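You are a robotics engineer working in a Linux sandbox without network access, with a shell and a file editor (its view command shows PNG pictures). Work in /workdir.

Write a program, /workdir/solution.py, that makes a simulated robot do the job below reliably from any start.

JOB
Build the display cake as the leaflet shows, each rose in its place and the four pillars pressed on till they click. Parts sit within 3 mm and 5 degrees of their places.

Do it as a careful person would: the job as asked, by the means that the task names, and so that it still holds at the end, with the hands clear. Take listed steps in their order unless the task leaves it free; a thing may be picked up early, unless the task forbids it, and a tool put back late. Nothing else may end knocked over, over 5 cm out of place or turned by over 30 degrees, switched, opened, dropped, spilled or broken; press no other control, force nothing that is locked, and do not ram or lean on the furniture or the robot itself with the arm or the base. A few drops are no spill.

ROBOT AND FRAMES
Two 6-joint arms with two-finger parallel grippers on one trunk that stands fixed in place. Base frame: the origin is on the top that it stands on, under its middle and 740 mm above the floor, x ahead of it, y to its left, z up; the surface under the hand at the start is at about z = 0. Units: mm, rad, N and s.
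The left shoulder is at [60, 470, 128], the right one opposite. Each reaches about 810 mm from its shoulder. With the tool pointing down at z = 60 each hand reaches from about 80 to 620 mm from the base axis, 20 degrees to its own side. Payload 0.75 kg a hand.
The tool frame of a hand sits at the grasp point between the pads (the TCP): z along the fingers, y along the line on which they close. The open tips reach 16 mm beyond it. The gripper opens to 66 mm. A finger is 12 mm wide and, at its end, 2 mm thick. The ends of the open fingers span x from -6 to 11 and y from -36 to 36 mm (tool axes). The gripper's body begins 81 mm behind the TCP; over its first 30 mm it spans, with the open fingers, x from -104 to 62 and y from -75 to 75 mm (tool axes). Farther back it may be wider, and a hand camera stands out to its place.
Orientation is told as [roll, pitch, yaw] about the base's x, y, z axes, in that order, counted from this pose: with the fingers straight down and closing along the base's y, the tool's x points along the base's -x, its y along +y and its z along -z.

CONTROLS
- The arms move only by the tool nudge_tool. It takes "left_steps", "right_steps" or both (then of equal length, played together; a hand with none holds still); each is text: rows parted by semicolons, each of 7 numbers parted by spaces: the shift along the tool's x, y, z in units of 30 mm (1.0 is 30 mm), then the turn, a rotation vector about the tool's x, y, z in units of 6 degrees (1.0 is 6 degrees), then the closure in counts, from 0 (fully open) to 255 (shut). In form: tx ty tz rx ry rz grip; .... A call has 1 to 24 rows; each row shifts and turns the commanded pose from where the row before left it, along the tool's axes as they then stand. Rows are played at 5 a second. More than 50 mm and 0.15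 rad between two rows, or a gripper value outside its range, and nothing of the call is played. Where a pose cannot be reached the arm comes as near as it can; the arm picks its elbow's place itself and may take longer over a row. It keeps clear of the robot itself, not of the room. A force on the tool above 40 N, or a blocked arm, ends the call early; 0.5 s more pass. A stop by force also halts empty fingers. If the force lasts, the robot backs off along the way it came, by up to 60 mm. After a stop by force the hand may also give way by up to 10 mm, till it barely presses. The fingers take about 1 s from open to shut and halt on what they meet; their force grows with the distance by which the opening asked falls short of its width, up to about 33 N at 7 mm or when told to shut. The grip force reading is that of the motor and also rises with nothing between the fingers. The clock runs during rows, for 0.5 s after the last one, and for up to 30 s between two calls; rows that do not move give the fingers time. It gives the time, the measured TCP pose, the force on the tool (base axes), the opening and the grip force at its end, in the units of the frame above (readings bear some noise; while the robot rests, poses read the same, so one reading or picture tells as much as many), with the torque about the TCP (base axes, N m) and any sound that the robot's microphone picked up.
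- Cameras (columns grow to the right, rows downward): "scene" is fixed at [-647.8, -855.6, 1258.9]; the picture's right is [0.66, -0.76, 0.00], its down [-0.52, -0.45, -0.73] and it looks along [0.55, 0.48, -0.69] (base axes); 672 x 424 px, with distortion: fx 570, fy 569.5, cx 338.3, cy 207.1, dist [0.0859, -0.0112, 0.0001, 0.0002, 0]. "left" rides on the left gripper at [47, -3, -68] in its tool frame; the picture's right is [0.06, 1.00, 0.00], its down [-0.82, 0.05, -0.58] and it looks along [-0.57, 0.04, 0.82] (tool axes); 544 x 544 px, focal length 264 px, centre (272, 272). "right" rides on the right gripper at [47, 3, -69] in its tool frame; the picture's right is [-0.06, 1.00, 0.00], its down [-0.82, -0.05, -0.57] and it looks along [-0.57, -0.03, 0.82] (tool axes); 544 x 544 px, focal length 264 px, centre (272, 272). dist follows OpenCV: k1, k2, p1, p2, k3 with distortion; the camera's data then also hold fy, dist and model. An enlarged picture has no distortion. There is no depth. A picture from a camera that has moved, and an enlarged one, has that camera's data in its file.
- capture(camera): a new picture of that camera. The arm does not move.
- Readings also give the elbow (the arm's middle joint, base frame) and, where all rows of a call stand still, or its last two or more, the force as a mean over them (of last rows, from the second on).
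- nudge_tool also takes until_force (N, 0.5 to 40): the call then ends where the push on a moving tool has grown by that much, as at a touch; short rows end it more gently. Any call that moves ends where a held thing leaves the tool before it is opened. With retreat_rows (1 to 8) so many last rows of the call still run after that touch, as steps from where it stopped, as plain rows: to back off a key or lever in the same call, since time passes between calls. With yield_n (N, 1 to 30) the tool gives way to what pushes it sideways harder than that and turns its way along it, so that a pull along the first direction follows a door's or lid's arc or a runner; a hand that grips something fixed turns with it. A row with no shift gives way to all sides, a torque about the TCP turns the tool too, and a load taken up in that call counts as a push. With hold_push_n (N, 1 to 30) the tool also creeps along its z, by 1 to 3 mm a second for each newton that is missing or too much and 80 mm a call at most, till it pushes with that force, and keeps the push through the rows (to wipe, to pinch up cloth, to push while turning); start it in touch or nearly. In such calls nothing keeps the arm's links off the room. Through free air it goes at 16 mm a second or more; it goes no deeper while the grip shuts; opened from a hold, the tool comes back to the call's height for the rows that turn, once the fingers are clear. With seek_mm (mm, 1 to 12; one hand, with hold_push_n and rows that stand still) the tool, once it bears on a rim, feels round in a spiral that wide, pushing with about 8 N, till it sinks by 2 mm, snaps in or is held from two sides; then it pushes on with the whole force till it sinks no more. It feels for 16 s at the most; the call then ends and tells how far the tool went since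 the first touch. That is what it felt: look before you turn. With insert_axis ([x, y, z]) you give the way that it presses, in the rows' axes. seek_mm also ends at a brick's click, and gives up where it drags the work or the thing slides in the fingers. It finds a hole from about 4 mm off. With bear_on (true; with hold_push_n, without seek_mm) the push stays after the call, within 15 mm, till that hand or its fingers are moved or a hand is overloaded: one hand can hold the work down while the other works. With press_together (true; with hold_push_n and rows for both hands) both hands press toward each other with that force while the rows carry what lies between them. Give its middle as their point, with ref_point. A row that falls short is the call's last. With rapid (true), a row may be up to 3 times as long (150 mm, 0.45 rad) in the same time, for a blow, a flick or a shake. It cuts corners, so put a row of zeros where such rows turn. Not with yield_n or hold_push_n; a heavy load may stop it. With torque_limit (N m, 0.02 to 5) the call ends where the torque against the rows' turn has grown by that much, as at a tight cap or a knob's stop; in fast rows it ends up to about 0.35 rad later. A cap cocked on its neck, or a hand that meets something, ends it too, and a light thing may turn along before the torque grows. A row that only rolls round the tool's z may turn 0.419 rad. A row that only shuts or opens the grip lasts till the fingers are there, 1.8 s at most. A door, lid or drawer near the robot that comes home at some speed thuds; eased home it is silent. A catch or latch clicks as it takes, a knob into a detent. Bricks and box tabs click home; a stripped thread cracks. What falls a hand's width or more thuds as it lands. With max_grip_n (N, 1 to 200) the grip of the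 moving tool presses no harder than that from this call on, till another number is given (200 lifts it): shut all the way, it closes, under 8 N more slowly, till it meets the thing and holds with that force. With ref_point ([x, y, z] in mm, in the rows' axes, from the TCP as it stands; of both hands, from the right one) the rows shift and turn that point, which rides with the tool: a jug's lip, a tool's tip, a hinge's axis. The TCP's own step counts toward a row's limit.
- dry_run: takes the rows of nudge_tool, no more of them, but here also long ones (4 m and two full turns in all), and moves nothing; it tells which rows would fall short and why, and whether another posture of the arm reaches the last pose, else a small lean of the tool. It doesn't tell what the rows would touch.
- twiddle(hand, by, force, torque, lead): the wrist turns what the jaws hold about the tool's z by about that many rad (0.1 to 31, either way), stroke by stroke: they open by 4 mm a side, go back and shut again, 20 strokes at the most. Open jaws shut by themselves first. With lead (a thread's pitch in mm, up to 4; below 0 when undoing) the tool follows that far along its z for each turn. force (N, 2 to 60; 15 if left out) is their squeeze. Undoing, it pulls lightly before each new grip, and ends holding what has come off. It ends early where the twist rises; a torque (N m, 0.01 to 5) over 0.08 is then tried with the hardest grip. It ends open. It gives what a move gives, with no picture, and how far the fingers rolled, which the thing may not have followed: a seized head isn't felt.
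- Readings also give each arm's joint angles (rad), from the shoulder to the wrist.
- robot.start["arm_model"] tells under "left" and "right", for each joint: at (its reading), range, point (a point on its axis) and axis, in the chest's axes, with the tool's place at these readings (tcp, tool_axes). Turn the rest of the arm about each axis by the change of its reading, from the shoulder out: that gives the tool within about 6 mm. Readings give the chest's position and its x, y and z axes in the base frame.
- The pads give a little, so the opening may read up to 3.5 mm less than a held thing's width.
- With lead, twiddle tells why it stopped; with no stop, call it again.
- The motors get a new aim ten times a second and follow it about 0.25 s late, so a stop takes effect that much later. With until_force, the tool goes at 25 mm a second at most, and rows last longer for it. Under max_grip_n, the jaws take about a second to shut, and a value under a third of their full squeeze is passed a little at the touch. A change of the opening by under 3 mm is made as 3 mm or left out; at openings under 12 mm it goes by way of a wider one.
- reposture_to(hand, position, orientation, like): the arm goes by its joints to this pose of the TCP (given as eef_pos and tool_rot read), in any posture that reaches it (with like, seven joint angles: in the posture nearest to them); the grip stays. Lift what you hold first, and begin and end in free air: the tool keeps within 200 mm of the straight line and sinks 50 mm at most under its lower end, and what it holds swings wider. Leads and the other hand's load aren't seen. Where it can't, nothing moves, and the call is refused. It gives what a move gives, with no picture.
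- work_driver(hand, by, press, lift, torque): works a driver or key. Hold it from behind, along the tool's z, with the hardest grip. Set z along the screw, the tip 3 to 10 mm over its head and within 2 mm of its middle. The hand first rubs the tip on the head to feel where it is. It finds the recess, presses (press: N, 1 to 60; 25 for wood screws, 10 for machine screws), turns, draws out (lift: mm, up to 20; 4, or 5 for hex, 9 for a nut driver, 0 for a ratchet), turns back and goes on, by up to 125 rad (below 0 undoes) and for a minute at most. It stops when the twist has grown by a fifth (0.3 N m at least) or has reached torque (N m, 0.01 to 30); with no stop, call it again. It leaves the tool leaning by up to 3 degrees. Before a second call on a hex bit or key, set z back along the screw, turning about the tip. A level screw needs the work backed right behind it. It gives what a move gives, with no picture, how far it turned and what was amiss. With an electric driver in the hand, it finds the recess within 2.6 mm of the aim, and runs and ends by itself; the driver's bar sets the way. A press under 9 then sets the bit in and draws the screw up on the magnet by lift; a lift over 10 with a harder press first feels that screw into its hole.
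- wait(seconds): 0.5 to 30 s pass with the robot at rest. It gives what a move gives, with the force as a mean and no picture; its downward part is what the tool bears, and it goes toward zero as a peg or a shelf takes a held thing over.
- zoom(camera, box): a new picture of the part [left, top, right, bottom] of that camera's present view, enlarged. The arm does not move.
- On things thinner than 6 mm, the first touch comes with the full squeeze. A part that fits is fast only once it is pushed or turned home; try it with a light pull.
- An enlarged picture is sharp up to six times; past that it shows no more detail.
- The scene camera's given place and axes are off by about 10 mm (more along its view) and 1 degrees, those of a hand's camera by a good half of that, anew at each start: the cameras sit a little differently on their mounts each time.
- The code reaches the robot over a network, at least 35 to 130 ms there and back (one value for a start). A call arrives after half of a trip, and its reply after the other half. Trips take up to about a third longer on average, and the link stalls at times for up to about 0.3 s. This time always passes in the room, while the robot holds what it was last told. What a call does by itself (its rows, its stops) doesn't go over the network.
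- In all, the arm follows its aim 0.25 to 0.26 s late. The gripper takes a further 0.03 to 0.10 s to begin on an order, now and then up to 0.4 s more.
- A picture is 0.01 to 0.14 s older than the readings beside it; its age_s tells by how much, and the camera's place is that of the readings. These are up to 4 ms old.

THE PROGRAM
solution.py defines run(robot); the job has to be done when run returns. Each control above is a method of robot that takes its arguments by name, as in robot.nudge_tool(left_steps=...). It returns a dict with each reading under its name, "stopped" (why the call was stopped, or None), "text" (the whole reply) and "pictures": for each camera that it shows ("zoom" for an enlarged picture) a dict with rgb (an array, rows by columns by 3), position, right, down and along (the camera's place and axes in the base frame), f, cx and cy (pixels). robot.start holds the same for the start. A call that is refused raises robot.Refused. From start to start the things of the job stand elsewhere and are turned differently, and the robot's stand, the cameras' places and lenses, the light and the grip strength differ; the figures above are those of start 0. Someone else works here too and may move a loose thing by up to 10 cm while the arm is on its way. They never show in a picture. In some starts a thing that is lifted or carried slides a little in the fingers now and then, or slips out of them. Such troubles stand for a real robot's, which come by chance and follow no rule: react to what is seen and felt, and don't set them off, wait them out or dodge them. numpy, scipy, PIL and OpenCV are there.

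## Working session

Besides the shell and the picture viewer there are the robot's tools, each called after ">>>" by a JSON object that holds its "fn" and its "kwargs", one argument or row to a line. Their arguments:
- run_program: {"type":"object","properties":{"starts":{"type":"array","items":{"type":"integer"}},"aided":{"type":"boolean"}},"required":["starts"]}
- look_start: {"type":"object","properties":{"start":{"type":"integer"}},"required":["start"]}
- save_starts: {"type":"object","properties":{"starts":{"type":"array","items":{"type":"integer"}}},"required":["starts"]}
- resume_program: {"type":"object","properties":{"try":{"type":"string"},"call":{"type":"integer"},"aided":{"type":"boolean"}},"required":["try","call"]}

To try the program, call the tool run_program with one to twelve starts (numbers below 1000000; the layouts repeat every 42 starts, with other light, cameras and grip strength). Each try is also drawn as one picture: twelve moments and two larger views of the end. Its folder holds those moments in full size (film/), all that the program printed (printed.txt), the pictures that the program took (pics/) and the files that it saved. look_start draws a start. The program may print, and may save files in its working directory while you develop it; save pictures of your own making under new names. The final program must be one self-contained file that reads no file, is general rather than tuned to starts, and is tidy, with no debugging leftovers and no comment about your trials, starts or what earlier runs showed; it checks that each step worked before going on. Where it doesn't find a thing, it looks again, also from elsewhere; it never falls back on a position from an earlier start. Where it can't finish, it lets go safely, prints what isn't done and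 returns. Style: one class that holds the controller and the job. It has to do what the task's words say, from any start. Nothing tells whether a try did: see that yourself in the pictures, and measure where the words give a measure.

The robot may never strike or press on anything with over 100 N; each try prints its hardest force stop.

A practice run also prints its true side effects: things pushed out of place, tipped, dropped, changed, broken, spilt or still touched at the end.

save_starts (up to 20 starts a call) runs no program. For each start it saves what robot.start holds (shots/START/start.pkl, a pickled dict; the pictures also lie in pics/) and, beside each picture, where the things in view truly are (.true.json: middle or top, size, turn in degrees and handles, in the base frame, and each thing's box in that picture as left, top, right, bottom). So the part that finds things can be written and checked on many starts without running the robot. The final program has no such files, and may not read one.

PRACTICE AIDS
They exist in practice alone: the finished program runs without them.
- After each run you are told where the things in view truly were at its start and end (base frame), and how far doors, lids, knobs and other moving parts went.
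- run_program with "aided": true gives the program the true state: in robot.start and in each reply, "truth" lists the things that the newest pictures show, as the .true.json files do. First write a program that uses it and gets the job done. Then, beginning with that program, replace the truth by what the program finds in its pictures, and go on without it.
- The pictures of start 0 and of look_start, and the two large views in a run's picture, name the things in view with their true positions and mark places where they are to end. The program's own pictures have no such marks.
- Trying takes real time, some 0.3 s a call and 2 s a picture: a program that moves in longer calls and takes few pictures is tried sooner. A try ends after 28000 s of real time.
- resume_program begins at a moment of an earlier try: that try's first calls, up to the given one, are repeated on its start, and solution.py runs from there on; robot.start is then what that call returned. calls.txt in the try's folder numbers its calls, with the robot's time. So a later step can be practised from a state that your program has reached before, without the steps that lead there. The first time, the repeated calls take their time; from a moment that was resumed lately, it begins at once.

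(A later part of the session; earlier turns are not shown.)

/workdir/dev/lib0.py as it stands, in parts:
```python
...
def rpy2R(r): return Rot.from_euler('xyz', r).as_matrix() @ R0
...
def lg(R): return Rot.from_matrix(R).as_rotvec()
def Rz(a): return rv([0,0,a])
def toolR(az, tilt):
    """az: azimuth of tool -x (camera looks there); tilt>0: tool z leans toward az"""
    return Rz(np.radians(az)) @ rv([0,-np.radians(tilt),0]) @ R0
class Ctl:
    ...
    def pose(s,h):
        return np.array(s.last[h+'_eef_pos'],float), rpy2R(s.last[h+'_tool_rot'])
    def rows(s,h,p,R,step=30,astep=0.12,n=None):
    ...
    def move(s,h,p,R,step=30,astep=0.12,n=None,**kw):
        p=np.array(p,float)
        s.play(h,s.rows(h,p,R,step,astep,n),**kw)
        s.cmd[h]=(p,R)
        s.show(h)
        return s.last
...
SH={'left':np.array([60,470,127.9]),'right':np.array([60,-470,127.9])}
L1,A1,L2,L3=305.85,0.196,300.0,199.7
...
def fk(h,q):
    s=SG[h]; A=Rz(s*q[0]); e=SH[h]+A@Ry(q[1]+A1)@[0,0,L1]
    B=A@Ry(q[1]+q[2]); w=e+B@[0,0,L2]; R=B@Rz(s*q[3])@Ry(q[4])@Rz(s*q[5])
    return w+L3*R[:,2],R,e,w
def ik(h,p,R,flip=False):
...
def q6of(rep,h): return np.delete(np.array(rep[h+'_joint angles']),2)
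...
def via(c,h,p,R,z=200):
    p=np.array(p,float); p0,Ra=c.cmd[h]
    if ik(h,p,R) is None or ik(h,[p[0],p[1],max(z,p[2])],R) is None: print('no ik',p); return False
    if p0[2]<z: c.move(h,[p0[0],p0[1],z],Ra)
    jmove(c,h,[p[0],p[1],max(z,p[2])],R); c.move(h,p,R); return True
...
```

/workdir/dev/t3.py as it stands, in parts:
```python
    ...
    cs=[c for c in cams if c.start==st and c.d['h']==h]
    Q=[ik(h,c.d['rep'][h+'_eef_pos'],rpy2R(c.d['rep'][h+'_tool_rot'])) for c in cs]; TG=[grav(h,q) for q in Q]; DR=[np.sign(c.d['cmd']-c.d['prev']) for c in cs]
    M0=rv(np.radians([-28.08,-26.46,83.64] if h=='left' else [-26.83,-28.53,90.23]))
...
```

```bash
cd /workdir/dev; cat >> vis0.py <<'EOF'
def qfine(h,rep):
    q=q6of(rep,h); p=np.array(rep[h+'_eef_pos']); R=rpy2R(rep[h+'_tool_rot'])
    def res(x):
        a,B=fk(h,x)[:2]; return np.r_[(a-p)/.08,lg(B@R.T)/.0006,(x-q)/.0006]
    return least_squares(res,q).x
EOF
sed -i "s/Q=\[ik(h,c.d\['rep'\]\[h+'_eef_pos'\],rpy2R(c.d\['rep'\]\[h+'_tool_rot'\])) for c in cs\]/Q=[qfine(h,c.d['rep']) for c in cs]/" t3.py; time python3 t3.py
```

```text
== off
0 l med [0.29 0.09 0.27 0.55 0.15 0.1 ] off [-0.23  0.31 -0.66  0.47  1.72 -0.42] mnt [ 5.03  0.96 -3.34] cake [-2.41 -0.41  0.99] s0.009    
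0 r med [0.29 0.41 0.16 0.4  0.52 0.24] off [-1.63 -0.14  0.38  5.07 -1.3  -0.31] mnt [3.59 0.12 0.11] cake [ 3.85  4.95 -1.59] s0.010    
2 l med [0.54 0.37 0.25 0.53 0.87 0.23] off [ 0.3  -0.01 -0.62 -0.53  0.95  3.62] mnt [-1.74  6.92  5.95] cake [-1.23 -0.62  1.8 ] s0.013    
2 r med [0.21 0.16 0.16 0.19 0.4  0.16] off [ 0.2   0.08 -0.43 -0.   -0.02 -2.48] mnt [ 1.85 -3.98 -7.02] cake [0.09 0.56 0.37] s0.010    
== off+c
0 l med [0.18 0.09 0.23 0.48 0.14 0.15] off [-0.23  0.37 -0.27  0.45  1.73 -0.45] mnt [ 5.15  0.94 -4.27] cake [-2.28 -0.15  1.94] s0.009 c [-0.01 -0.1  -0.2  -0.13 -0.79]    
0 r med [0.29 0.45 0.19 0.2  0.29 0.31] off [-1.61  0.1   0.72  5.05 -1.3  -0.3 ] mnt [ 3.68  0.09 -1.1 ] cake [ 4.08  5.   -0.41] s0.009 c [-0.02 -0.11 -0.33 -0.06 -0.69]    
2 l med [0.5  0.44 0.31 0.87 0.67 0.2 ] off [ 0.32 -0.01 -0.31 -0.51  0.96  3.67] mnt [-1.87  7.05  6.55] cake [-1.53 -0.53  1.21] s0.012 c [-0.   -0.07  0.23 -0.03 -0.8 ]    
2 r med [0.23 0.12 0.2  0.12 0.33 0.16] off [ 0.21 -0.09 -0.32 -0.01 -0.01 -2.46] mnt [ 1.86 -3.75 -7.6 ] cake [-0.42  0.01  0.7 ] s0.011 c [ 0.01 -0.    0.12 -0.05 -0.99]    
== off+bd
0 l med [0.22 0.11 0.25 0.46 0.19 0.08] off [-0.25  0.35 -0.68  0.48  1.71 -0.45] mnt [ 5.08  0.95 -3.38] cake [-2.21 -0.49  0.76] s0.010  [-0.    0.01  0.02  0.01  0.   -0.01]  
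0 r med [0.26 0.38 0.11 0.37 0.44 0.24] off [-1.64 -0.18  0.4   5.08 -1.29 -0.32] mnt [3.53 0.07 0.2 ] cake [ 3.83  4.75 -1.24] s0.009  [ 0.01  0.01 -0.01  0.02 -0.02 -0.01]  
2 l med [0.42 0.35 0.39 0.8  0.7  0.27] off [ 0.3  -0.03 -0.6  -0.52  0.96  3.64] mnt [-1.67  6.8   6.13] cake [-1.38 -0.65  1.66] s0.013  [ 0.    0.03  0.02 -0.05  0.03  0.  ]  
2 r med [0.2  0.12 0.11 0.17 0.29 0.16] off [ 0.18  0.04 -0.38  0.02 -0.02 -2.5 ] mnt [ 1.85 -3.92 -7.35] cake [-0.01  0.25  0.72] s0.010  [ 0.02 -0.   -0.03  0.02 -0.01  0.03]  
== off+tilt
0 l med [0.14 0.1  0.2  0.22 0.18 0.15] off [-0.29  0.58 -0.71  0.38  1.72 -0.56] mnt [ 5.14  0.89 -3.46] cake [-1.46  0.    1.05] s0.010   [-0.27  0.01] 
0 r med [0.27 0.26 0.15 0.28 0.15 0.28] off [-1.57  0.36  0.29  5.15 -1.27 -0.23] mnt [ 3.64  0.11 -0.22] cake [ 3.21  5.4  -0.94] s0.010   [ 0.35 -0.36] 
2 l med [0.17 0.13 0.2  0.32 0.23 0.12] off [ 0.07 -0.31 -0.49 -0.74  0.94  3.19] mnt [-0.83  7.28  7.15] cake [0.45 1.22 1.44] s0.011   [-0.22  0.63] 
2 r med [0.12 0.14 0.13 0.29 0.22 0.18] off [ 0.13  0.17 -0.47 -0.05 -0.   -2.64] mnt [ 1.64 -3.9  -7.06] cake [0.82 0.19 0.67] s0.010   [0.17 0.13] 
== off+len
0 l med [0.24 0.1  0.25 0.5  0.18 0.11] off [-0.22  0.3  -0.64  0.48  1.71 -0.43] mnt [ 5.03  0.95 -3.5 ] cake [-2.24 -0.    1.4 ] s0.009    [-0.1   0.    0.5  -0.37]
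0 r med [0.12 0.18 0.23 0.36 0.41 0.18] off [-1.63 -0.13  0.4   5.05 -1.33 -0.28] mnt [ 3.43  0.13 -0.41] cake [ 1.97  4.26 -0.44] s0.007    [-0.91 -0.73  1.57 -1.09]
2 l med [0.39 0.26 0.38 0.43 0.75 0.19] off [ 0.32 -0.04 -0.53 -0.45  0.9   3.59] mnt [-1.63  7.18  6.04] cake [-1.25  0.93  2.03] s0.011    [-0.38 -0.7   1.63 -0.51]
2 r med [0.13 0.1  0.18 0.19 0.39 0.17] off [ 0.23  0.11 -0.47 -0.   -0.   -2.45] mnt [ 1.87 -3.88 -7.17] cake [ 0.19  0.43 -0.35] s0.010    [-0.43  0.02 -0.51  0.51]
== off+c+bd+bg
0 l med [0.14 0.12 0.21 0.4  0.13 0.14] off [-0.25  0.35 -0.05  0.46  1.71 -0.46] mnt [ 5.11  0.96 -4.  ] cake [-2.18 -0.19  1.8 ] s0.009 c [-0.01 -0.15 -0.16 -0.23  0.48] [-0.    0.06 -0.01 -0.01  0.03 -0.07] [-0.01 -0.    0.   -0.   -0.02  0.01]  
0 r med [0.18 0.49 0.11 0.24 0.28 0.3 ] off [-1.61  0.12  0.46  5.05 -1.27 -0.3 ] mnt [ 3.66  0.07 -1.01] cake [ 4.12  5.04 -0.28] s0.008 c [-0.02 -0.08 -0.45 -0.19  0.05] [-0.    0.02  0.07  0.03  0.02 -0.04] [ 0.01  0.01 -0.01  0.01 -0.03 -0.02]  
2 l med [0.35 0.46 0.45 0.83 0.56 0.27] off [ 0.31  0.02  0.19 -0.51  0.99  3.68] mnt [-1.78  7.06  6.58] cake [-1.72 -0.39  1.63] s0.012 c [-0.01 -0.21  0.27  0.    0.49] [ 0.    0.    0.03 -0.05  0.   -0.08] [-0.    0.04  0.03 -0.05  0.03  0.  ]  
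2 r med [0.25 0.11 0.15 0.12 0.27 0.12] off [ 0.19 -0.07 -0.21  0.01 -0.   -2.5 ] mnt [ 1.83 -3.8  -7.81] cake [-0.42 -0.19  1.14] s0.011 c [ 0.01 -0.02  0.14 -0.04 -0.33] [-0.   -0.01 -0.03 -0.01  0.02 -0.02] [ 0.02 -0.   -0.03  0.03 -0.01  0.03]  
real	0m55.351s
user	1m47.038s
sys	0m0.047s
```

```bash
cd /workdir/dev; python3 - <<'EOF'
from vis0 import *
for k in (0,2):
  for i,d in enumerate(pickle.load(open(f'/workdir/runs/008_start{k}/cal.pkl','rb'))):
    h=d['h']; e=q6of(d['rep'],h)-d['cmd']
    if np.abs(e).max()>.06: print(k,i,h,d['prev'],d['cmd'],e,d['rep']['clock'])
EOF
grep -v capture ../runs/008_start0/calls.txt | sed -n 40,52p | cut -c1-200
```

```text
0 18 right [ 1.14  0.46  0.59 -0.13  1.93 -0.11] [ 1.42  0.32  1.14 -0.36  1.73  1.62] [-0.08  0.05 -0.15  0.06  0.06 -0.48] 108.8
0 19 right [ 1.42  0.32  1.14 -0.36  1.73  1.62] [0.8  0.05 1.27 0.55 1.41 0.99] [ 0.15  0.63 -1.02 -0.15  0.72  0.01] 112.2
0 20 right [0.8  0.05 1.27 0.55 1.41 0.99] [0.7  0.53 1.04 0.68 1.81 1.59] [ 0.24  0.19 -0.75 -0.27  0.33 -0.54] 114.7
0 21 right [0.7  0.53 1.04 0.68 1.81 1.59] [0.86 0.75 0.52 0.53 1.8  1.09] [ 0.28 -0.28  0.18 -0.24 -0.09 -0.7 ] 118.4
0 34 left [0.62 0.48 0.91 0.76 1.79 0.84] [0.92 0.75 0.43 0.37 1.81 1.37] [ 0.    0.04 -0.08 -0.    0.04  0.02] 206.3
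2 2 right [ 1.18 -0.26  1.77 -0.32  0.77 -0.87] [ 1.44 -0.15  1.98 -0.72  0.89  2.49] [-0.1  -0.06 -0.04  0.11 -0.07 -1.12] 18.0
2 3 right [ 1.44 -0.15  1.98 -0.72  0.89  2.49] [ 1.1   0.16  1.61 -0.19  0.84 -2.3 ] [ 0.16  0.12 -0.27 -0.19  0.26 -0.71] 28.2
2 4 right [ 1.1   0.16  1.61 -0.19  0.84 -2.3 ] [ 0.97  0.02  1.46  0.14  1.18 -0.66] [ 0.3   0.37 -0.68 -0.36  0.52 -0.57] 33.7
2 5 right [ 0.97  0.02  1.46  0.14  1.18 -0.66] [ 1.15  0.35  0.74 -0.17  1.86  1.03] [ 0.18  0.14 -0.17 -0.16 -0.02 -1.88] 36.6
2 6 right [ 1.15  0.35  0.74 -0.17  1.86  1.03] [0.95 0.53 0.78 0.13 1.45 1.96] [ 0.39 -0.03 -0.21 -0.46  0.39 -2.8 ] 38.7
2 7 right [0.95 0.53 0.78 0.13 1.45 1.96] [ 1.23  0.17  1.3  -0.18  1.05  1.46] [ 0.03  0.45 -1.05 -0.08  1.   -2.63] 41.1
2 8 right [ 1.23  0.17  1.3  -0.18  1.05  1.46] [0.97 0.71 0.6  0.12 1.49 1.5 ] [ 0.37 -0.24  0.16 -0.47  0.2  -2.38] 43.5
2 9 right [0.97 0.71 0.6  0.12 1.49 1.5 ] [ 0.26 -0.03  2.14  1.35  1.19  0.41] [ 1.08  0.5  -1.38 -1.7   0.5  -1.29] 45.7
2 10 right [ 0.26 -0.03  2.14  1.35  1.19  0.41] [ 1.33  0.59  0.71 -0.37  1.85  1.48] [ 0.01 -0.12  0.07  0.01 -0.18 -2.35] 47.8
2 11 right [ 1.33  0.59  0.71 -0.37  1.85  1.48] [0.79 0.33 0.88 0.55 1.51 1.05] [ 0.55  0.14 -0.1  -0.91  0.17 -1.92] 49.9
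2 12 right [0.79 0.33 0.88 0.55 1.51 1.05] [ 1.39  0.06  1.19 -0.41  1.43 -2.57] [-0.25  0.03  0.21  0.23 -0.38 -0.49] 56.6
2 13 right [ 1.39  0.06  1.19 -0.41  1.43 -2.57] [ 1.64 -0.34  2.34 -1.58  0.85 -0.17] [-0.62  0.19  0.06 -1.48 -0.44  1.06] 61.5
2 14 right [ 1.64 -0.34  2.34 -1.58  0.85 -0.17] [ 0.73  0.55  0.77  0.45  1.57 -1.98] [ 0.14  0.38 -0.49 -0.47  0.1   0.06] 66.4
2 15 right [ 0.73  0.55  0.77  0.45  1.57 -1.98] [ 0.84  0.44  0.39  0.07  1.94 -0.55] [ 0.28  0.21  0.05 -0.52 -0.15  0.03] 70.9
2 16 right [ 0.84  0.44  0.39  0.07  1.94 -0.55] [ 1.18  0.62  0.49 -0.22  1.81 -1.98] [-0.01  0.24 -0.23 -0.32  0.03  0.74] 74.3
2 17 right [ 1.18  0.62  0.49 -0.22  1.81 -1.98] [0.83 0.26 1.38 0.28 1.06 2.48] [ 0.19 -0.02  0.22 -0.83 -0.26  0.58] 84.6
2 18 right [0.83 0.26 1.38 0.28 1.06 2.48] [0.29 0.42 1.23 0.94 1.78 0.24] [ 0.13 -0.38  0.37 -0.34 -0.48 -0.03] 89.8
2 19 right [0.29 0.42 1.23 0.94 1.78 0.24] [ 1.02 -0.37  2.17  0.08  0.55  0.6 ] [ 0.32  0.26  0.17 -1.53  0.13  1.43] 94.1
2 20 right [ 1.02 -0.37  2.17  0.08  0.55  0.6 ] [0.69 0.25 1.22 0.48 1.54 1.04] [ 0.26 -0.16  0.34 -0.6  -0.42  0.35] 98.0
2 21 right [0.69 0.25 1.22 0.48 1.54 1.04] [ 1.24 -0.01  2.12 -1.59  0.33 -0.79] [ 0.03  0.36  0.01 -0.53  0.58  0.3 ] 107.8
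2 32 left [0.98 0.46 0.87 0.01 1.75 2.11] [ 1.42  0.13  1.69 -0.66  1.2   2.14] [-0.09  0.08 -0.16  0.13  0.11 -0.  ] 191.7
2 33 left [ 1.42  0.13  1.69 -0.66  1.2   2.14] [ 1.43 -0.33  2.07 -0.74  0.96 -0.66] [-0.1   0.52 -0.53  0.2   0.34  2.67] 194.8
2 34 left [ 1.43 -0.33  2.07 -0.74  0.96 -0.66] [ 0.64 -0.38  2.32  0.76  0.48 -0.01] [ 0.7   0.57 -0.78 -1.3   0.82  2.02] 196.8
2 35 left [ 0.64 -0.38  2.32  0.76  0.48 -0.01] [ 1.    0.2   1.26 -0.07  1.49  2.26] [ 0.11  0.69 -1.02 -0.01  0.53  0.19] 201.1
2 36 left [ 1.    0.2   1.26 -0.07  1.49  2.26] [ 0.47  0.29  1.34  0.79  1.44 -2.32] [ 0.21  0.22 -0.18 -0.11 -0.11  0.35] 210.9
2 37 left [ 0.47  0.29  1.34  0.79  1.44 -2.32] [0.71 0.48 0.91 0.24 1.62 1.99] [ 0.1   0.47 -0.65  0.07  0.27 -0.44] 219.6
2 38 left [0.71 0.48 0.91 0.24 1.62 1.99] [0.93 0.06 1.45 0.06 1.23 2.46] [-0.08  0.15  0.05  0.28 -0.06 -0.79] 222.4
2 39 left [0.93 0.06 1.45 0.06 1.23 2.46] [0.88 0.27 1.3  0.08 1.31 2.02] [ 0.01  0.16 -0.03  0.16 -0.06 -0.64] 225.1
2 40 left [0.88 0.27 1.3  0.08 1.31 2.02] [0.89 0.34 0.93 0.11 1.63 2.19] [ 0.01  0.1   0.09  0.13 -0.1  -0.61] 227.6
2 41 left [0.89 0.34 0.93 0.11 1.63 2.19] [ 1.21  0.06  1.15 -0.09  1.72  2.04] [-0.2  -0.15  0.41  0.19 -0.29 -0.79] 230.5
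2 42 left [ 1.21  0.06  1.15 -0.09  1.72  2.04] [0.61 0.46 0.82 0.52 1.64 1.25] [ 0.17  0.37 -0.5   0.01  0.31 -0.29] 233.8
2 43 left [0.61 0.46 0.82 0.52 1.64 1.25] [ 1.34 -0.25  2.   -0.73  0.8  -0.65] [-0.29 -0.12  0.31  1.   -0.42 -1.48] 242.1
57 103.3 s nudge_tool
58 104.5 s wait
60 107.5 s nudge_tool
61 108.8 s wait
63 111.0 s nudge_tool
64 112.2 s wait
66 113.4 s nudge_tool
67 114.7 s wait
69 117.1 s nudge_tool
70 118.4 s wait
72 122.6 s nudge_tool
73 123.5 s nudge_tool
74 127.1 s nudge_tool
```

```bash
cd /workdir; cat > dev/e6.py <<'EOF'
def run(robot):
    c=Ctl(robot); c.show=lambda h:None
    via(c,'left',[330,400,260],toolR(-10,0))
    out=open('log.txt','w')
    def dry(h,poses,name):
        keep=c.cmd[h]; rows=[]
        for p,R in poses:
            rows+=c.rows(h,np.array(p,float),R,n=1); c.cmd[h]=(np.array(p,float),R)
        c.cmd[h]=keep
        t='; '.join(' '.join('%.4f'%v for v in r[:6])+' %d'%r[6] for r in rows)
        r=robot.dry_run(**{h+'_steps':t}); print(name,list(r.keys()) if name=='a' else '',r['text'],file=out)
    h='right'
    dry(h,[([280,-200,200],toolR(0,0))],'a')
    for z in (20,150,300):
        for az in (0,90,180):
            dry(h,[([250,-100,z],toolR(min(az,90),0))]+[([250-15*i,0,z],toolR(az,0)) for i in range(20)],'z%d az%d x=250-15(i-2)'%(z,az))
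    dry(h,[([20,-250,20],toolR(90,0))]+[([20,-250+12*i,20],toolR(90,0)) for i in range(20)],'y=-250+12(i-2)')
    dry(h,[([330,-470,20],toolR(0,0))]+[([330-12*i,-470,20],toolR(0,0)) for i in range(22)],'own base x=330-12(i-2)')
    dry(h,[([330,-470,20],toolR(0,35))]+[([330-12*i,-470,20],toolR(0,35)) for i in range(22)],'own base tilt35 x=330-12(i-2)')
    dry(h,[([330,-470,20],toolR(0,-35))]+[([330-12*i,-470,20],toolR(0,-35)) for i in range(22)],'own base tilt-35 x=330-12(i-2)')
    dry(h,[([300,-470,20],toolR(85,0)),([300,-470,20],toolR(170,0))]+[([300,-470,20],toolR(170,3*i)) for i in range(22)],'mount inward tilt=3(i-3)')
    c.move(h,[250,-100,250],toolR(90,0)); c.move(h,[60,0,250],toolR(90,0)); print(c.last['text'],c.last['stopped'],file=out)
    c.move(h,[60,0,250],toolR(90,0)); print(c.pose(h)[0],file=out)
    c.move(h,[160,0,250],toolR(90,0)); print(c.pose(h)[0],file=out)
EOF
cat dev/lib0.py dev/e6.py > solution.py
```

```text
(no output)
```

>>> {"fn": "run_program", "kwargs": {
  "starts": [0]
}}

```text
start 0: the program ran to its end; ended at 12 s after 21 calls; force stops 0; side effects: none; picture: runs/009_start0/film.png
truly, at the start (base frame, mm): bottom tier middle [300.0, 0.0, 49.0], turned -90.0 degrees; red paste rose middle [493.0, 217.0, 18.0], turned -178.0 degrees; pink paste rose middle [93.0, 335.0, 18.0], turned 123.0 degrees; yellow paste rose middle [392.0, 319.0, 18.0], turned 120.0 degrees; white paste rose middle [113.0, 167.0, 18.0], turned 11.0 degrees; upper plate middle [375.0, -215.0, 17.0], turned -90.0 degrees; top tier middle [381.0, 208.0, 24.0], turned -85.0 degrees; heart topper middle [441.0, 396.0, 31.0], turned -65.0 degrees; cake pillar middle [118.0, -69.0, 11.0], turned 83.0 degrees; cake pillar middle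 [356.0, -330.0, 11.0], turned -90.0 degrees; cake pillar middle [240.0, -383.0, 11.0], turned 177.0 degrees; cake pillar middle [166.0, -287.0, 11.0], turned 112.0 degrees; flower block middle [270.0, 275.0, 12.0], turned -90.0 degrees; display cake leaflet middle [558.0, -250.0, 133.0], turned -91.0 degrees
truly, at the end (base frame, mm): bottom tier middle [300.0, 0.0, 49.0], turned -90.0 degrees; red paste rose middle [493.0, 217.0, 18.0], turned -178.0 degrees; pink paste rose middle [93.0, 335.0, 18.0], turned 123.0 degrees; yellow paste rose middle [392.0, 319.0, 18.0], turned 120.0 degrees; white paste rose middle [113.0, 167.0, 18.0], turned 11.0 degrees; upper plate middle [375.0, -215.0, 17.0], turned -90.0 degrees; top tier middle [381.0, 208.0, 24.0], turned -85.0 degrees; heart topper middle [441.0, 396.0, 31.0], turned -65.0 degrees; cake pillar middle [118.0, -69.0, 11.0], turned 83.0 degrees; cake pillar middle [356.0, -330.0, 11.0], turned -90.0 degrees; cake pillar middle [240.0, -383.0, 11.0], turned 177.0 degrees; cake pillar middle [166.0, -287.0, 11.0], turned 112.0 degrees; flower block middle [270.0, 275.0, 12.0], turned -90.0 degrees; display cake leaflet middle [558.0, -250.0, 133.0], turned -91.0 degrees
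```

```bash
cd /workdir; cut -c1-420 runs/009_start0/log.txt | grep -v '^left_\|^chest' | awk '/^row|^ /{n++; if(n>3) next; print; next} {n=0; print}' | head -70
```

```text
a ['stopped', 'text', 'every row is in reach', 'pictures'] every row is in reach
z20 az0 x=250-15(i-2)  right hand would fall short: row 8, 9, 10, 11, 12, 13, 14, 15, 16, 17, 18, 19, 20, 21 (row 8: the arm would meet the robot's body; short by 12.0 mm and 0.0 rad; no clear posture reaches the last pose from here)
z20 az90 x=250-15(i-2)  right hand would fall short: row 8, 9, 10, 11, 12, 13, 14, 15, 16, 17, 18, 19, 20, 21 (row 8: the arm would meet the robot's body; short by 9.0 mm and 0.0 rad; no clear posture reaches the last pose from here)
z20 az180 x=250-15(i-2)  right hand would fall short: row 8, 9, 10, 11, 12, 13, 14, 15, 16, 17, 18, 19, 20, 21 (row 8: the arm would meet the robot's body; short by 11.0 mm and 0.0 rad; no clear posture reaches the last pose from here)
z150 az0 x=250-15(i-2)  right hand would fall short: row 8, 9, 10, 11, 12, 13, 14, 15, 16, 17, 18, 19, 20, 21 (row 8: the arm would meet the robot's body; short by 11.0 mm and 0.0 rad; no clear posture reaches the last pose from here)
z150 az90 x=250-15(i-2)  right hand would fall short: row 8, 9, 10, 11, 12, 13, 14, 15, 16, 17, 18, 19, 20, 21 (row 8: the arm would meet the robot's body; short by 10.0 mm and 0.0 rad; no clear posture reaches the last pose from here)
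z150 az180 x=250-15(i-2)  right hand would fall short: row 8, 9, 10, 11, 12, 13, 14, 15, 16, 17, 18, 19, 20, 21 (row 8: the arm would meet the robot's body; short by 11.0 mm and 0.0 rad; no clear posture reaches the last pose from here)
z300 az0 x=250-15(i-2)  right hand would fall short: row 2, 3, 4, 5, 6, 7, 8, 9, 10, 11, 12, 13, 14, 15, 16, 17, 18, 19, 20, 21 (row 2: joint 5 at its end (1 is at the shoulder); short by 30.0 mm and 0.0 rad; no clear posture reaches the last pose from here)
z300 az90 x=250-15(i-2)  right hand would fall short: row 2, 3, 4, 5, 6, 7, 8, 9, 10, 11, 12, 13, 14, 15, 16, 17, 18, 19, 20, 21 (row 2: joint 5 at its end (1 is at the shoulder); short by 32.0 mm and 0.0 rad; no clear posture reaches the last pose from here)
z300 az180 x=250-15(i-2)  right hand would fall short: row 2, 3, 4, 5, 6, 7, 8, 9, 10, 11, 12, 13, 14, 15, 16, 17, 18, 19, 20, 21 (row 2: joint 5 at its end (1 is at the shoulder); short by 32.0 mm and 0.489 rad; no clear posture reaches the last pose from here)
y=-250+12(i-2)  right hand would fall short: row 1, 2, 3, 4, 5, 6, 7, 8, 9, 10, 11, 12, 13, 14, 15, 16, 17, 18, 19, 20, 21 (row 1: the arm would meet the robot's body; short by 174.0 mm and 0.681 rad; no clear posture reaches the last pose from here)
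own base x=330-12(i-2)  right hand would fall short: row 14, 15, 16, 17, 18, 19, 20, 21, 22, 23 (row 14: the arm would meet the robot's body; short by 11.0 mm and 0.0 rad; no clear posture reaches the last pose from here)
own base tilt35 x=330-12(i-2)  right hand would fall short: row 5, 6, 7, 8, 9, 10, 11, 12, 13, 14, 15, 16, 17, 18, 19, 20, 21, 22, 23 (row 5: the arm can't take that pose from this posture; short by 6.0 mm and 0.0 rad; no clear posture reaches the last pose from here)
own base tilt-35 x=330-12(i-2)  right hand would fall short: row 16, 17, 18, 19, 20, 21, 22, 23 (row 16: the arm would meet the robot's body; short by 14.0 mm and 0.0 rad; no clear posture reaches the last pose from here)
mount inward tilt=3(i-3)  right hand would fall short: row 20, 21, 22, 23, 24 (row 20: joint 6 at its end (1 is at the shoulder); short by 3.0 mm and 0.052 rad; another posture of the arm reaches the last pose)
clock: 9.9
right_eef_pos: [158.6, -54.4, 250.4]
right_tool_rot: [-0.002, -0.007, 1.573]
right_contact_force: [-1.2, -4.3, -2.9]
right_moment: [0.13, 0.01, 0.0]
right_opening: 66.1
right_gripper_force: 0.1
right_joint angles: [1.339, 0.239, 0.0, 1.182, 0.0, 1.714, -0.236]
right_elbow: [90.1, -344.9, 404.8]
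right hand out of reach, approached as far as the arm can: row 4 (row 4: the arm would meet the robot's body; short by 3.0 mm and 0.0 rad)
right joints allow a turn about the tool's z of: [3.142, -2.793]
[158.7 -54.3 250.4]
[260.3 -54.5 251.5]
```

```bash
cd /workdir; cat > dev/e7.py <<'EOF'
import re
def run(robot):
    c=Ctl(robot); c.show=lambda h:None
    via(c,'left',[330,400,260],toolR(-10,0))
    via(c,'right',[280,-200,200],toolR(90,0))
    res=[]
    def dry(h,poses):
        keep=c.cmd[h]; rows=[]
        for p,R in poses:
            rows+=c.rows(h,np.array(p,float),R,n=1); c.cmd[h]=(np.array(p,float),R)
        c.cmd[h]=keep
        t='; '.join(' '.join('%.4f'%v for v in r[:6])+' %d'%r[6] for r in rows)
        return robot.dry_run(**{h+'_steps':t})['text']
    h='right'
    def probe(name,p0,d,R):
        p0=np.array(p0,float); d=np.array(d,float)
        q0=ik(h,*c.cmd[h]); q1=ik(h,p0,R)
        if q1 is None: res.append((name,None,None,'noik')); return
        poses=[fk(h,q0+(q1-q0)*t)[:2] for t in(.25,.5,.75,1)]+[(p0+12*i*d,R) for i in range(1,20)]
        t=dry(h,poses); m=re.search(r'\(row (\d+): ([^;]*); short by ([\d.]+)',t)
        if not m: res.append((name,None,None,t)); return
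        i=int(m[1]); p=poses[i-1][0]-d*float(m[3])
        res.append((name,p,R,m[2] if i>4 else 'early '+m[2]))
    for ang in (0,-30,-60,-90):
        e=Rz(np.radians(ang))@[1,0,0]
        for z in (20,200):
            for tilt in (0,15,30,45,60):
                probe((ang,z,tilt,'rad'),e*(230 if ang>-80 else 200)+[0,0,z],-e,toolR(ang+180,tilt))
        for tilt in (20,40):
            probe((ang,20,tilt,'tan'),e*250+[0,0,20],-e,toolR(ang+90,tilt))
        probe((ang,20,25,'out'),e*300+[0,0,20],-e,toolR(ang,25))
    for ang in (0,45,80):
        e=Rz(np.radians(ang))@[1,0,0]
        for tilt in (-45,-25,0,15,25,35,45):
            probe((ang,20,tilt,'own'),SH[h]*[1,1,0]+e*(330 if tilt>0 else 250)+[0,0,20],-e,toolR(ang,tilt))
    pickle.dump(res,open('res.pkl','wb'))
EOF
cat dev/lib0.py dev/e7.py > solution.py
```

```text
(no output)
```

>>> {"fn": "run_program", "kwargs": {
  "starts": [0]
}}

```text
start 0: the program ran to its end; ended at 17 s after 69 calls; force stops 0; side effects: none; picture: runs/010_start0/film.png
truly, at the start (base frame, mm): bottom tier middle [300.0, 0.0, 49.0], turned -90.0 degrees; red paste rose middle [493.0, 217.0, 18.0], turned -178.0 degrees; pink paste rose middle [93.0, 335.0, 18.0], turned 123.0 degrees; yellow paste rose middle [392.0, 319.0, 18.0], turned 120.0 degrees; white paste rose middle [113.0, 167.0, 18.0], turned 11.0 degrees; upper plate middle [375.0, -215.0, 17.0], turned -90.0 degrees; top tier middle [381.0, 208.0, 24.0], turned -85.0 degrees; heart topper middle [441.0, 396.0, 31.0], turned -65.0 degrees; cake pillar middle [118.0, -69.0, 11.0], turned 83.0 degrees; cake pillar middle [356.0, -330.0, 11.0], turned -90.0 degrees; cake pillar middle [240.0, -383.0, 11.0], turned 177.0 degrees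; cake pillar middle [166.0, -287.0, 11.0], turned 112.0 degrees; flower block middle [270.0, 275.0, 12.0], turned -90.0 degrees; display cake leaflet middle [558.0, -250.0, 133.0], turned -91.0 degrees
truly, at the end (base frame, mm): bottom tier middle [300.0, 0.0, 49.0], turned -90.0 degrees; red paste rose middle [493.0, 217.0, 18.0], turned -178.0 degrees; pink paste rose middle [93.0, 335.0, 18.0], turned 123.0 degrees; yellow paste rose middle [392.0, 319.0, 18.0], turned 120.0 degrees; white paste rose middle [113.0, 167.0, 18.0], turned 11.0 degrees; upper plate middle [375.0, -215.0, 17.0], turned -90.0 degrees; top tier middle [381.0, 208.0, 24.0], turned -85.0 degrees; heart topper middle [441.0, 396.0, 31.0], turned -65.0 degrees; cake pillar middle [118.0, -69.0, 11.0], turned 83.0 degrees; cake pillar middle [356.0, -330.0, 11.0], turned -90.0 degrees; cake pillar middle [166.0, -287.0, 11.0], turned 112.0 degrees; flower block middle [270.0, 275.0, 12.0], turned -90.0 degrees; display cake leaflet middle [558.0, -250.0, 133.0], turned -91.0 degrees
```

```bash
cd /workdir/dev; python3 - <<'EOF'
from vis0 import *
for name,p,R,why in pickle.load(open('/workdir/runs/010_start0/res.pkl','rb')):
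    if p is None: print(name,why[:40]); continue
    o=SH['right'][:2] if name[3]=='own' else np.zeros(2)
    w=p-L3*R[:,2]; q=ik('right',p,R)
    print(name,'tcp r %.0f wrist r %.0f'%(np.linalg.norm(p[:2]-o),np.linalg.norm(w[:2]-o)),np.round(w),q[1:3] if q is not None and name[3]=='own' else '',why.replace("the arm would meet the robot's",'')[:28])
EOF
```

```text
(0, 20, 0, 'rad') tcp r 170 wrist r 170 [170.   0. 220.]   body
(0, 20, 15, 'rad') tcp r 120 wrist r 172 [172.  -0. 213.]   body
(0, 20, 30, 'rad') tcp r 71 wrist r 171 [171.  -0. 193.]   body
(0, 20, 45, 'rad') tcp r 52 wrist r 193 [193.  -0. 161.]   body
(0, 20, 60, 'rad') tcp r 52 wrist r 225 [225.  -0. 120.]   body
(0, 200, 0, 'rad') tcp r 170 wrist r 170 [170.   0. 400.]   body
(0, 200, 15, 'rad') tcp r 120 wrist r 172 [172.  -0. 393.]   body
(0, 200, 30, 'rad') tcp r 73 wrist r 173 [173.  -0. 373.]   body
(0, 200, 45, 'rad') tcp r 30 wrist r 171 [171.  -0. 341.]   body
(0, 200, 60, 'rad') noik
(0, 20, 20, 'tan') tcp r 154 wrist r 168 [154. -68. 208.]   body
(0, 20, 40, 'tan') tcp r 139 wrist r 189 [ 139. -128.  173.]   body
(0, 20, 25, 'out') tcp r 253 wrist r 169 [169.   0. 201.]   body
(-30, 20, 0, 'rad') tcp r 175 wrist r 175 [152. -87. 220.]   body
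(-30, 20, 15, 'rad') tcp r 121 wrist r 173 [150. -86. 213.]   body
(-30, 20, 30, 'rad') tcp r 73 wrist r 173 [150. -86. 193.]   body
(-30, 20, 45, 'rad') tcp r 56 wrist r 197 [171. -99. 161.]   body
(-30, 20, 60, 'rad') tcp r 55 wrist r 228 [ 197. -114.  120.]   body
(-30, 200, 0, 'rad') tcp r 175 wrist r 175 [152. -87. 400.]   body
(-30, 200, 15, 'rad') tcp r 123 wrist r 175 [151. -87. 393.]   body
(-30, 200, 30, 'rad') tcp r 75 wrist r 175 [151. -87. 373.]   body
(-30, 200, 45, 'rad') tcp r 34 wrist r 175 [152. -88. 341.]   body
(-30, 200, 60, 'rad') every row is in reach
(-30, 20, 20, 'tan') tcp r 195 wrist r 207 [ 135. -157.  208.]   body
(-30, 20, 40, 'tan') tcp r 212 wrist r 248 [ 119. -217.  173.]   body
(-30, 20, 25, 'out') tcp r 258 wrist r 174 [150. -87. 201.]   body
(-60, 20, 0, 'rad') tcp r 244 wrist r 244 [ 122. -211.  220.]  early  body
(-60, 20, 15, 'rad') tcp r 191 wrist r 243 [ 121. -210.  213.]   body
(-60, 20, 30, 'rad') tcp r 141 wrist r 241 [ 120. -209.  193.]   body
(-60, 20, 45, 'rad') tcp r 102 wrist r 243 [ 122. -211.  161.]   body
(-60, 20, 60, 'rad') tcp r 70 wrist r 243 [ 121. -210.  120.]   body
(-60, 200, 0, 'rad') tcp r 241 wrist r 241 [ 121. -209.  400.]  early  body
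(-60, 200, 15, 'rad') tcp r 192 wrist r 244 [ 122. -211.  393.]   body
(-60, 200, 30, 'rad') tcp r 143 wrist r 243 [ 121. -210.  373.]   body
(-60, 200, 45, 'rad') tcp r 101 wrist r 242 [ 121. -210.  341.]   body
(-60, 200, 60, 'rad') tcp r 70 wrist r 243 [ 121. -210.  300.]   body
(-60, 20, 20, 'tan') tcp r 273 wrist r 269 [ 119. -242.  246.]  early  body
(-60, 20, 40, 'tan') tcp r 329 wrist r 332 [ 100. -316.  212.]  early  body
(-60, 20, 25, 'out') tcp r 325 wrist r 241 [ 120. -208.  201.]  early  body
(-90, 20, 0, 'rad') tcp r 259 wrist r 259 [  62. -252.  259.]  early  body
(-90, 20, 15, 'rad') tcp r 212 wrist r 253 [ 140. -211.  293.]  early  body
(-90, 20, 30, 'rad') tcp r 246 wrist r 322 [ 180. -267.  275.]  early  body
(-90, 20, 45, 'rad') tcp r 307 wrist r 406 [ 249. -321.  280.]  early  body
(-90, 20, 60, 'rad') noik
(-90, 200, 0, 'rad') tcp r 255 wrist r 255 [  62. -247.  401.]  early  body
(-90, 200, 15, 'rad') tcp r 218 wrist r 261 [ 131. -226.  397.]  early  body
(-90, 200, 30, 'rad') tcp r 225 wrist r 312 [ 132. -282.  378.]  early  body
(-90, 200, 45, 'rad') tcp r 237 wrist r 361 [ 139. -333.  346.]  early  body
(-90, 200, 60, 'rad') tcp r 260 wrist r 410 [ 161. -377.  306.]  early  body
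(-90, 20, 20, 'tan') tcp r 252 wrist r 228 [  49. -222.  287.]  early  body
(-90, 20, 40, 'tan') tcp r 272 wrist r 250 [ -19. -249.  243.]  early  body
(-90, 20, 25, 'out') tcp r 332 wrist r 249 [  44. -245.  235.]  early  body
(0, 20, -45, 'own') tcp r 114 wrist r 255 [ 315. -470.  161.] [0.13 2.46]  body
(0, 20, -25, 'own') tcp r 118 wrist r 202 [ 262. -470.  201.] [-0.15  2.61]  body
(0, 20, 0, 'own') tcp r 137 wrist r 137 [ 197. -470.  220.] [-0.48  2.79]  body
(0, 20, 15, 'own') tcp r 187 wrist r 135 [ 195. -470.  213.] [-0.45  2.8 ]  body
(0, 20, 25, 'own') tcp r 198 wrist r 114 [ 174. -470.  201.] [-0.5   2.89]  body
(0, 20, 35, 'own') noik
(0, 20, 45, 'own') noik
(45, 20, -45, 'own') tcp r 114 wrist r 255 [ 240. -290.  161.] [0.13 2.46]  body
(45, 20, -25, 'own') tcp r 117 wrist r 201 [ 202. -328.  201.] [-0.16  2.61]  body
(45, 20, 0, 'own') tcp r 134 wrist r 134 [ 155. -375.  220.] [-0.49  2.8 ]  body
(45, 20, 15, 'own') tcp r 193 wrist r 141 [ 160. -370.  213.] [-0.43  2.79]  body
(45, 20, 25, 'own') tcp r 207 wrist r 123 [ 147. -383.  201.] [-0.46  2.86]  body
(45, 20, 35, 'own') noik
(45, 20, 45, 'own') noik
(80, 20, -45, 'own') tcp r 277 wrist r 418 [133. -58. 161.] [0.5  1.81] early  body
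(80, 20, -25, 'own') tcp r 278 wrist r 362 [ 123. -113.  201.] [0.27 2.03] early  body
(80, 20, 0, 'own') tcp r 276 wrist r 276 [ 108. -198.  220.] [0.   2.34] early  body
(80, 20, 15, 'own') tcp r 355 wrist r 303 [ 113. -171.  213.] [0.09 2.24] early  body
(80, 20, 25, 'own') tcp r 353 wrist r 269 [ 107. -205.  201.] [0.03 2.38] early  body
(80, 20, 35, 'own') noik
(80, 20, 45, 'own') noik
```

```bash
cd /workdir; cat > dev/e8.py <<'EOF'
def run(robot):
    c=Ctl(robot); c.show=lambda h:None
    via(c,'left',[330,400,260],toolR(-10,0))
    log=[]
    for h,p,R in (('right',[330,-20,190],toolR(58,45)),('right',[280,-330,120],toolR(30,10)),('left',[330,20,190],toolR(-58,45))):
        if h=='left': via(c,'right',[300,-440,300],toolR(10,0))
        via(c,h,p,R); q0=ik(h,np.array(p),R); L=[]
        for k in list(range(1,7))+list(range(5,-7,-1))+list(range(-5,1)):
            q=q0+k*np.array([.003,.005,-.006,.004,.004,.005])
            pp,RR=fk(h,q)[:2]; r=c.move(h,pp,RR,n=1)
            r2=robot.wait(seconds=2) if k in(6,-6,0) else None
            L.append((q,r,r2))
        log.append((h,L))
    pickle.dump(log,open('res.pkl','wb'))
EOF
cat dev/lib0.py dev/e8.py > solution.py
```

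```text
(no output)
```

>>> {"fn": "run_program", "kwargs": {
  "starts": [2]
}}

```text
start 2: the program ran to its end; ended at 109 s after 96 calls; force stops 0; side effects: none; picture: runs/011_start2/film.png
truly, at the start (base frame, mm): bottom tier middle [350.0, 46.0, 49.0], turned -91.0 degrees; red paste rose middle [370.0, 299.0, 22.0], turned -146.0 degrees; pink paste rose middle [583.0, 383.0, 18.0], turned -119.0 degrees; yellow paste rose middle [172.0, 259.0, 18.0], turned 25.0 degrees; white paste rose middle [503.0, 402.0, 18.0], turned -12.0 degrees; upper plate middle [415.0, -180.0, 17.0], turned -104.0 degrees; top tier middle [553.0, 177.0, 24.0], turned -4.0 degrees; heart topper middle [148.0, 335.0, 31.0], turned 73.0 degrees; cake pillar middle [178.0, -180.0, 11.0], turned -58.0 degrees; cake pillar middle [249.0, -250.0, 11.0], turned -107.0 degrees; cake pillar middle [214.0, -376.0, 11.0], turned -175.0 degrees; cake pillar middle [398.0, -349.0, 11.0], turned 108.0 degrees; flower block middle [320.0, 325.0, 12.0], turned -90.0 degrees; display cake leaflet middle [628.0, -236.0, 133.0], turned -89.0 degrees
truly, at the end (base frame, mm): bottom tier middle [350.0, 46.0, 49.0], turned -91.0 degrees; red paste rose middle [370.0, 299.0, 22.0], turned -146.0 degrees; pink paste rose middle [583.0, 383.0, 18.0], turned -119.0 degrees; yellow paste rose middle [172.0, 259.0, 18.0], turned 25.0 degrees; upper plate middle [415.0, -180.0, 17.0], turned -104.0 degrees; top tier middle [553.0, 177.0, 24.0], turned -4.0 degrees; heart topper middle [148.0, 335.0, 31.0], turned 73.0 degrees; cake pillar middle [178.0, -180.0, 11.0], turned -58.0 degrees; cake pillar middle [249.0, -250.0, 11.0], turned -107.0 degrees; cake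 pillar middle [214.0, -376.0, 11.0], turned -175.0 degrees; cake pillar middle [398.0, -349.0, 11.0], turned 108.0 degrees; flower block middle [320.0, 325.0, 12.0], turned -90.0 degrees; display cake leaflet middle [628.0, -236.0, 133.0], turned -89.0 degrees
```

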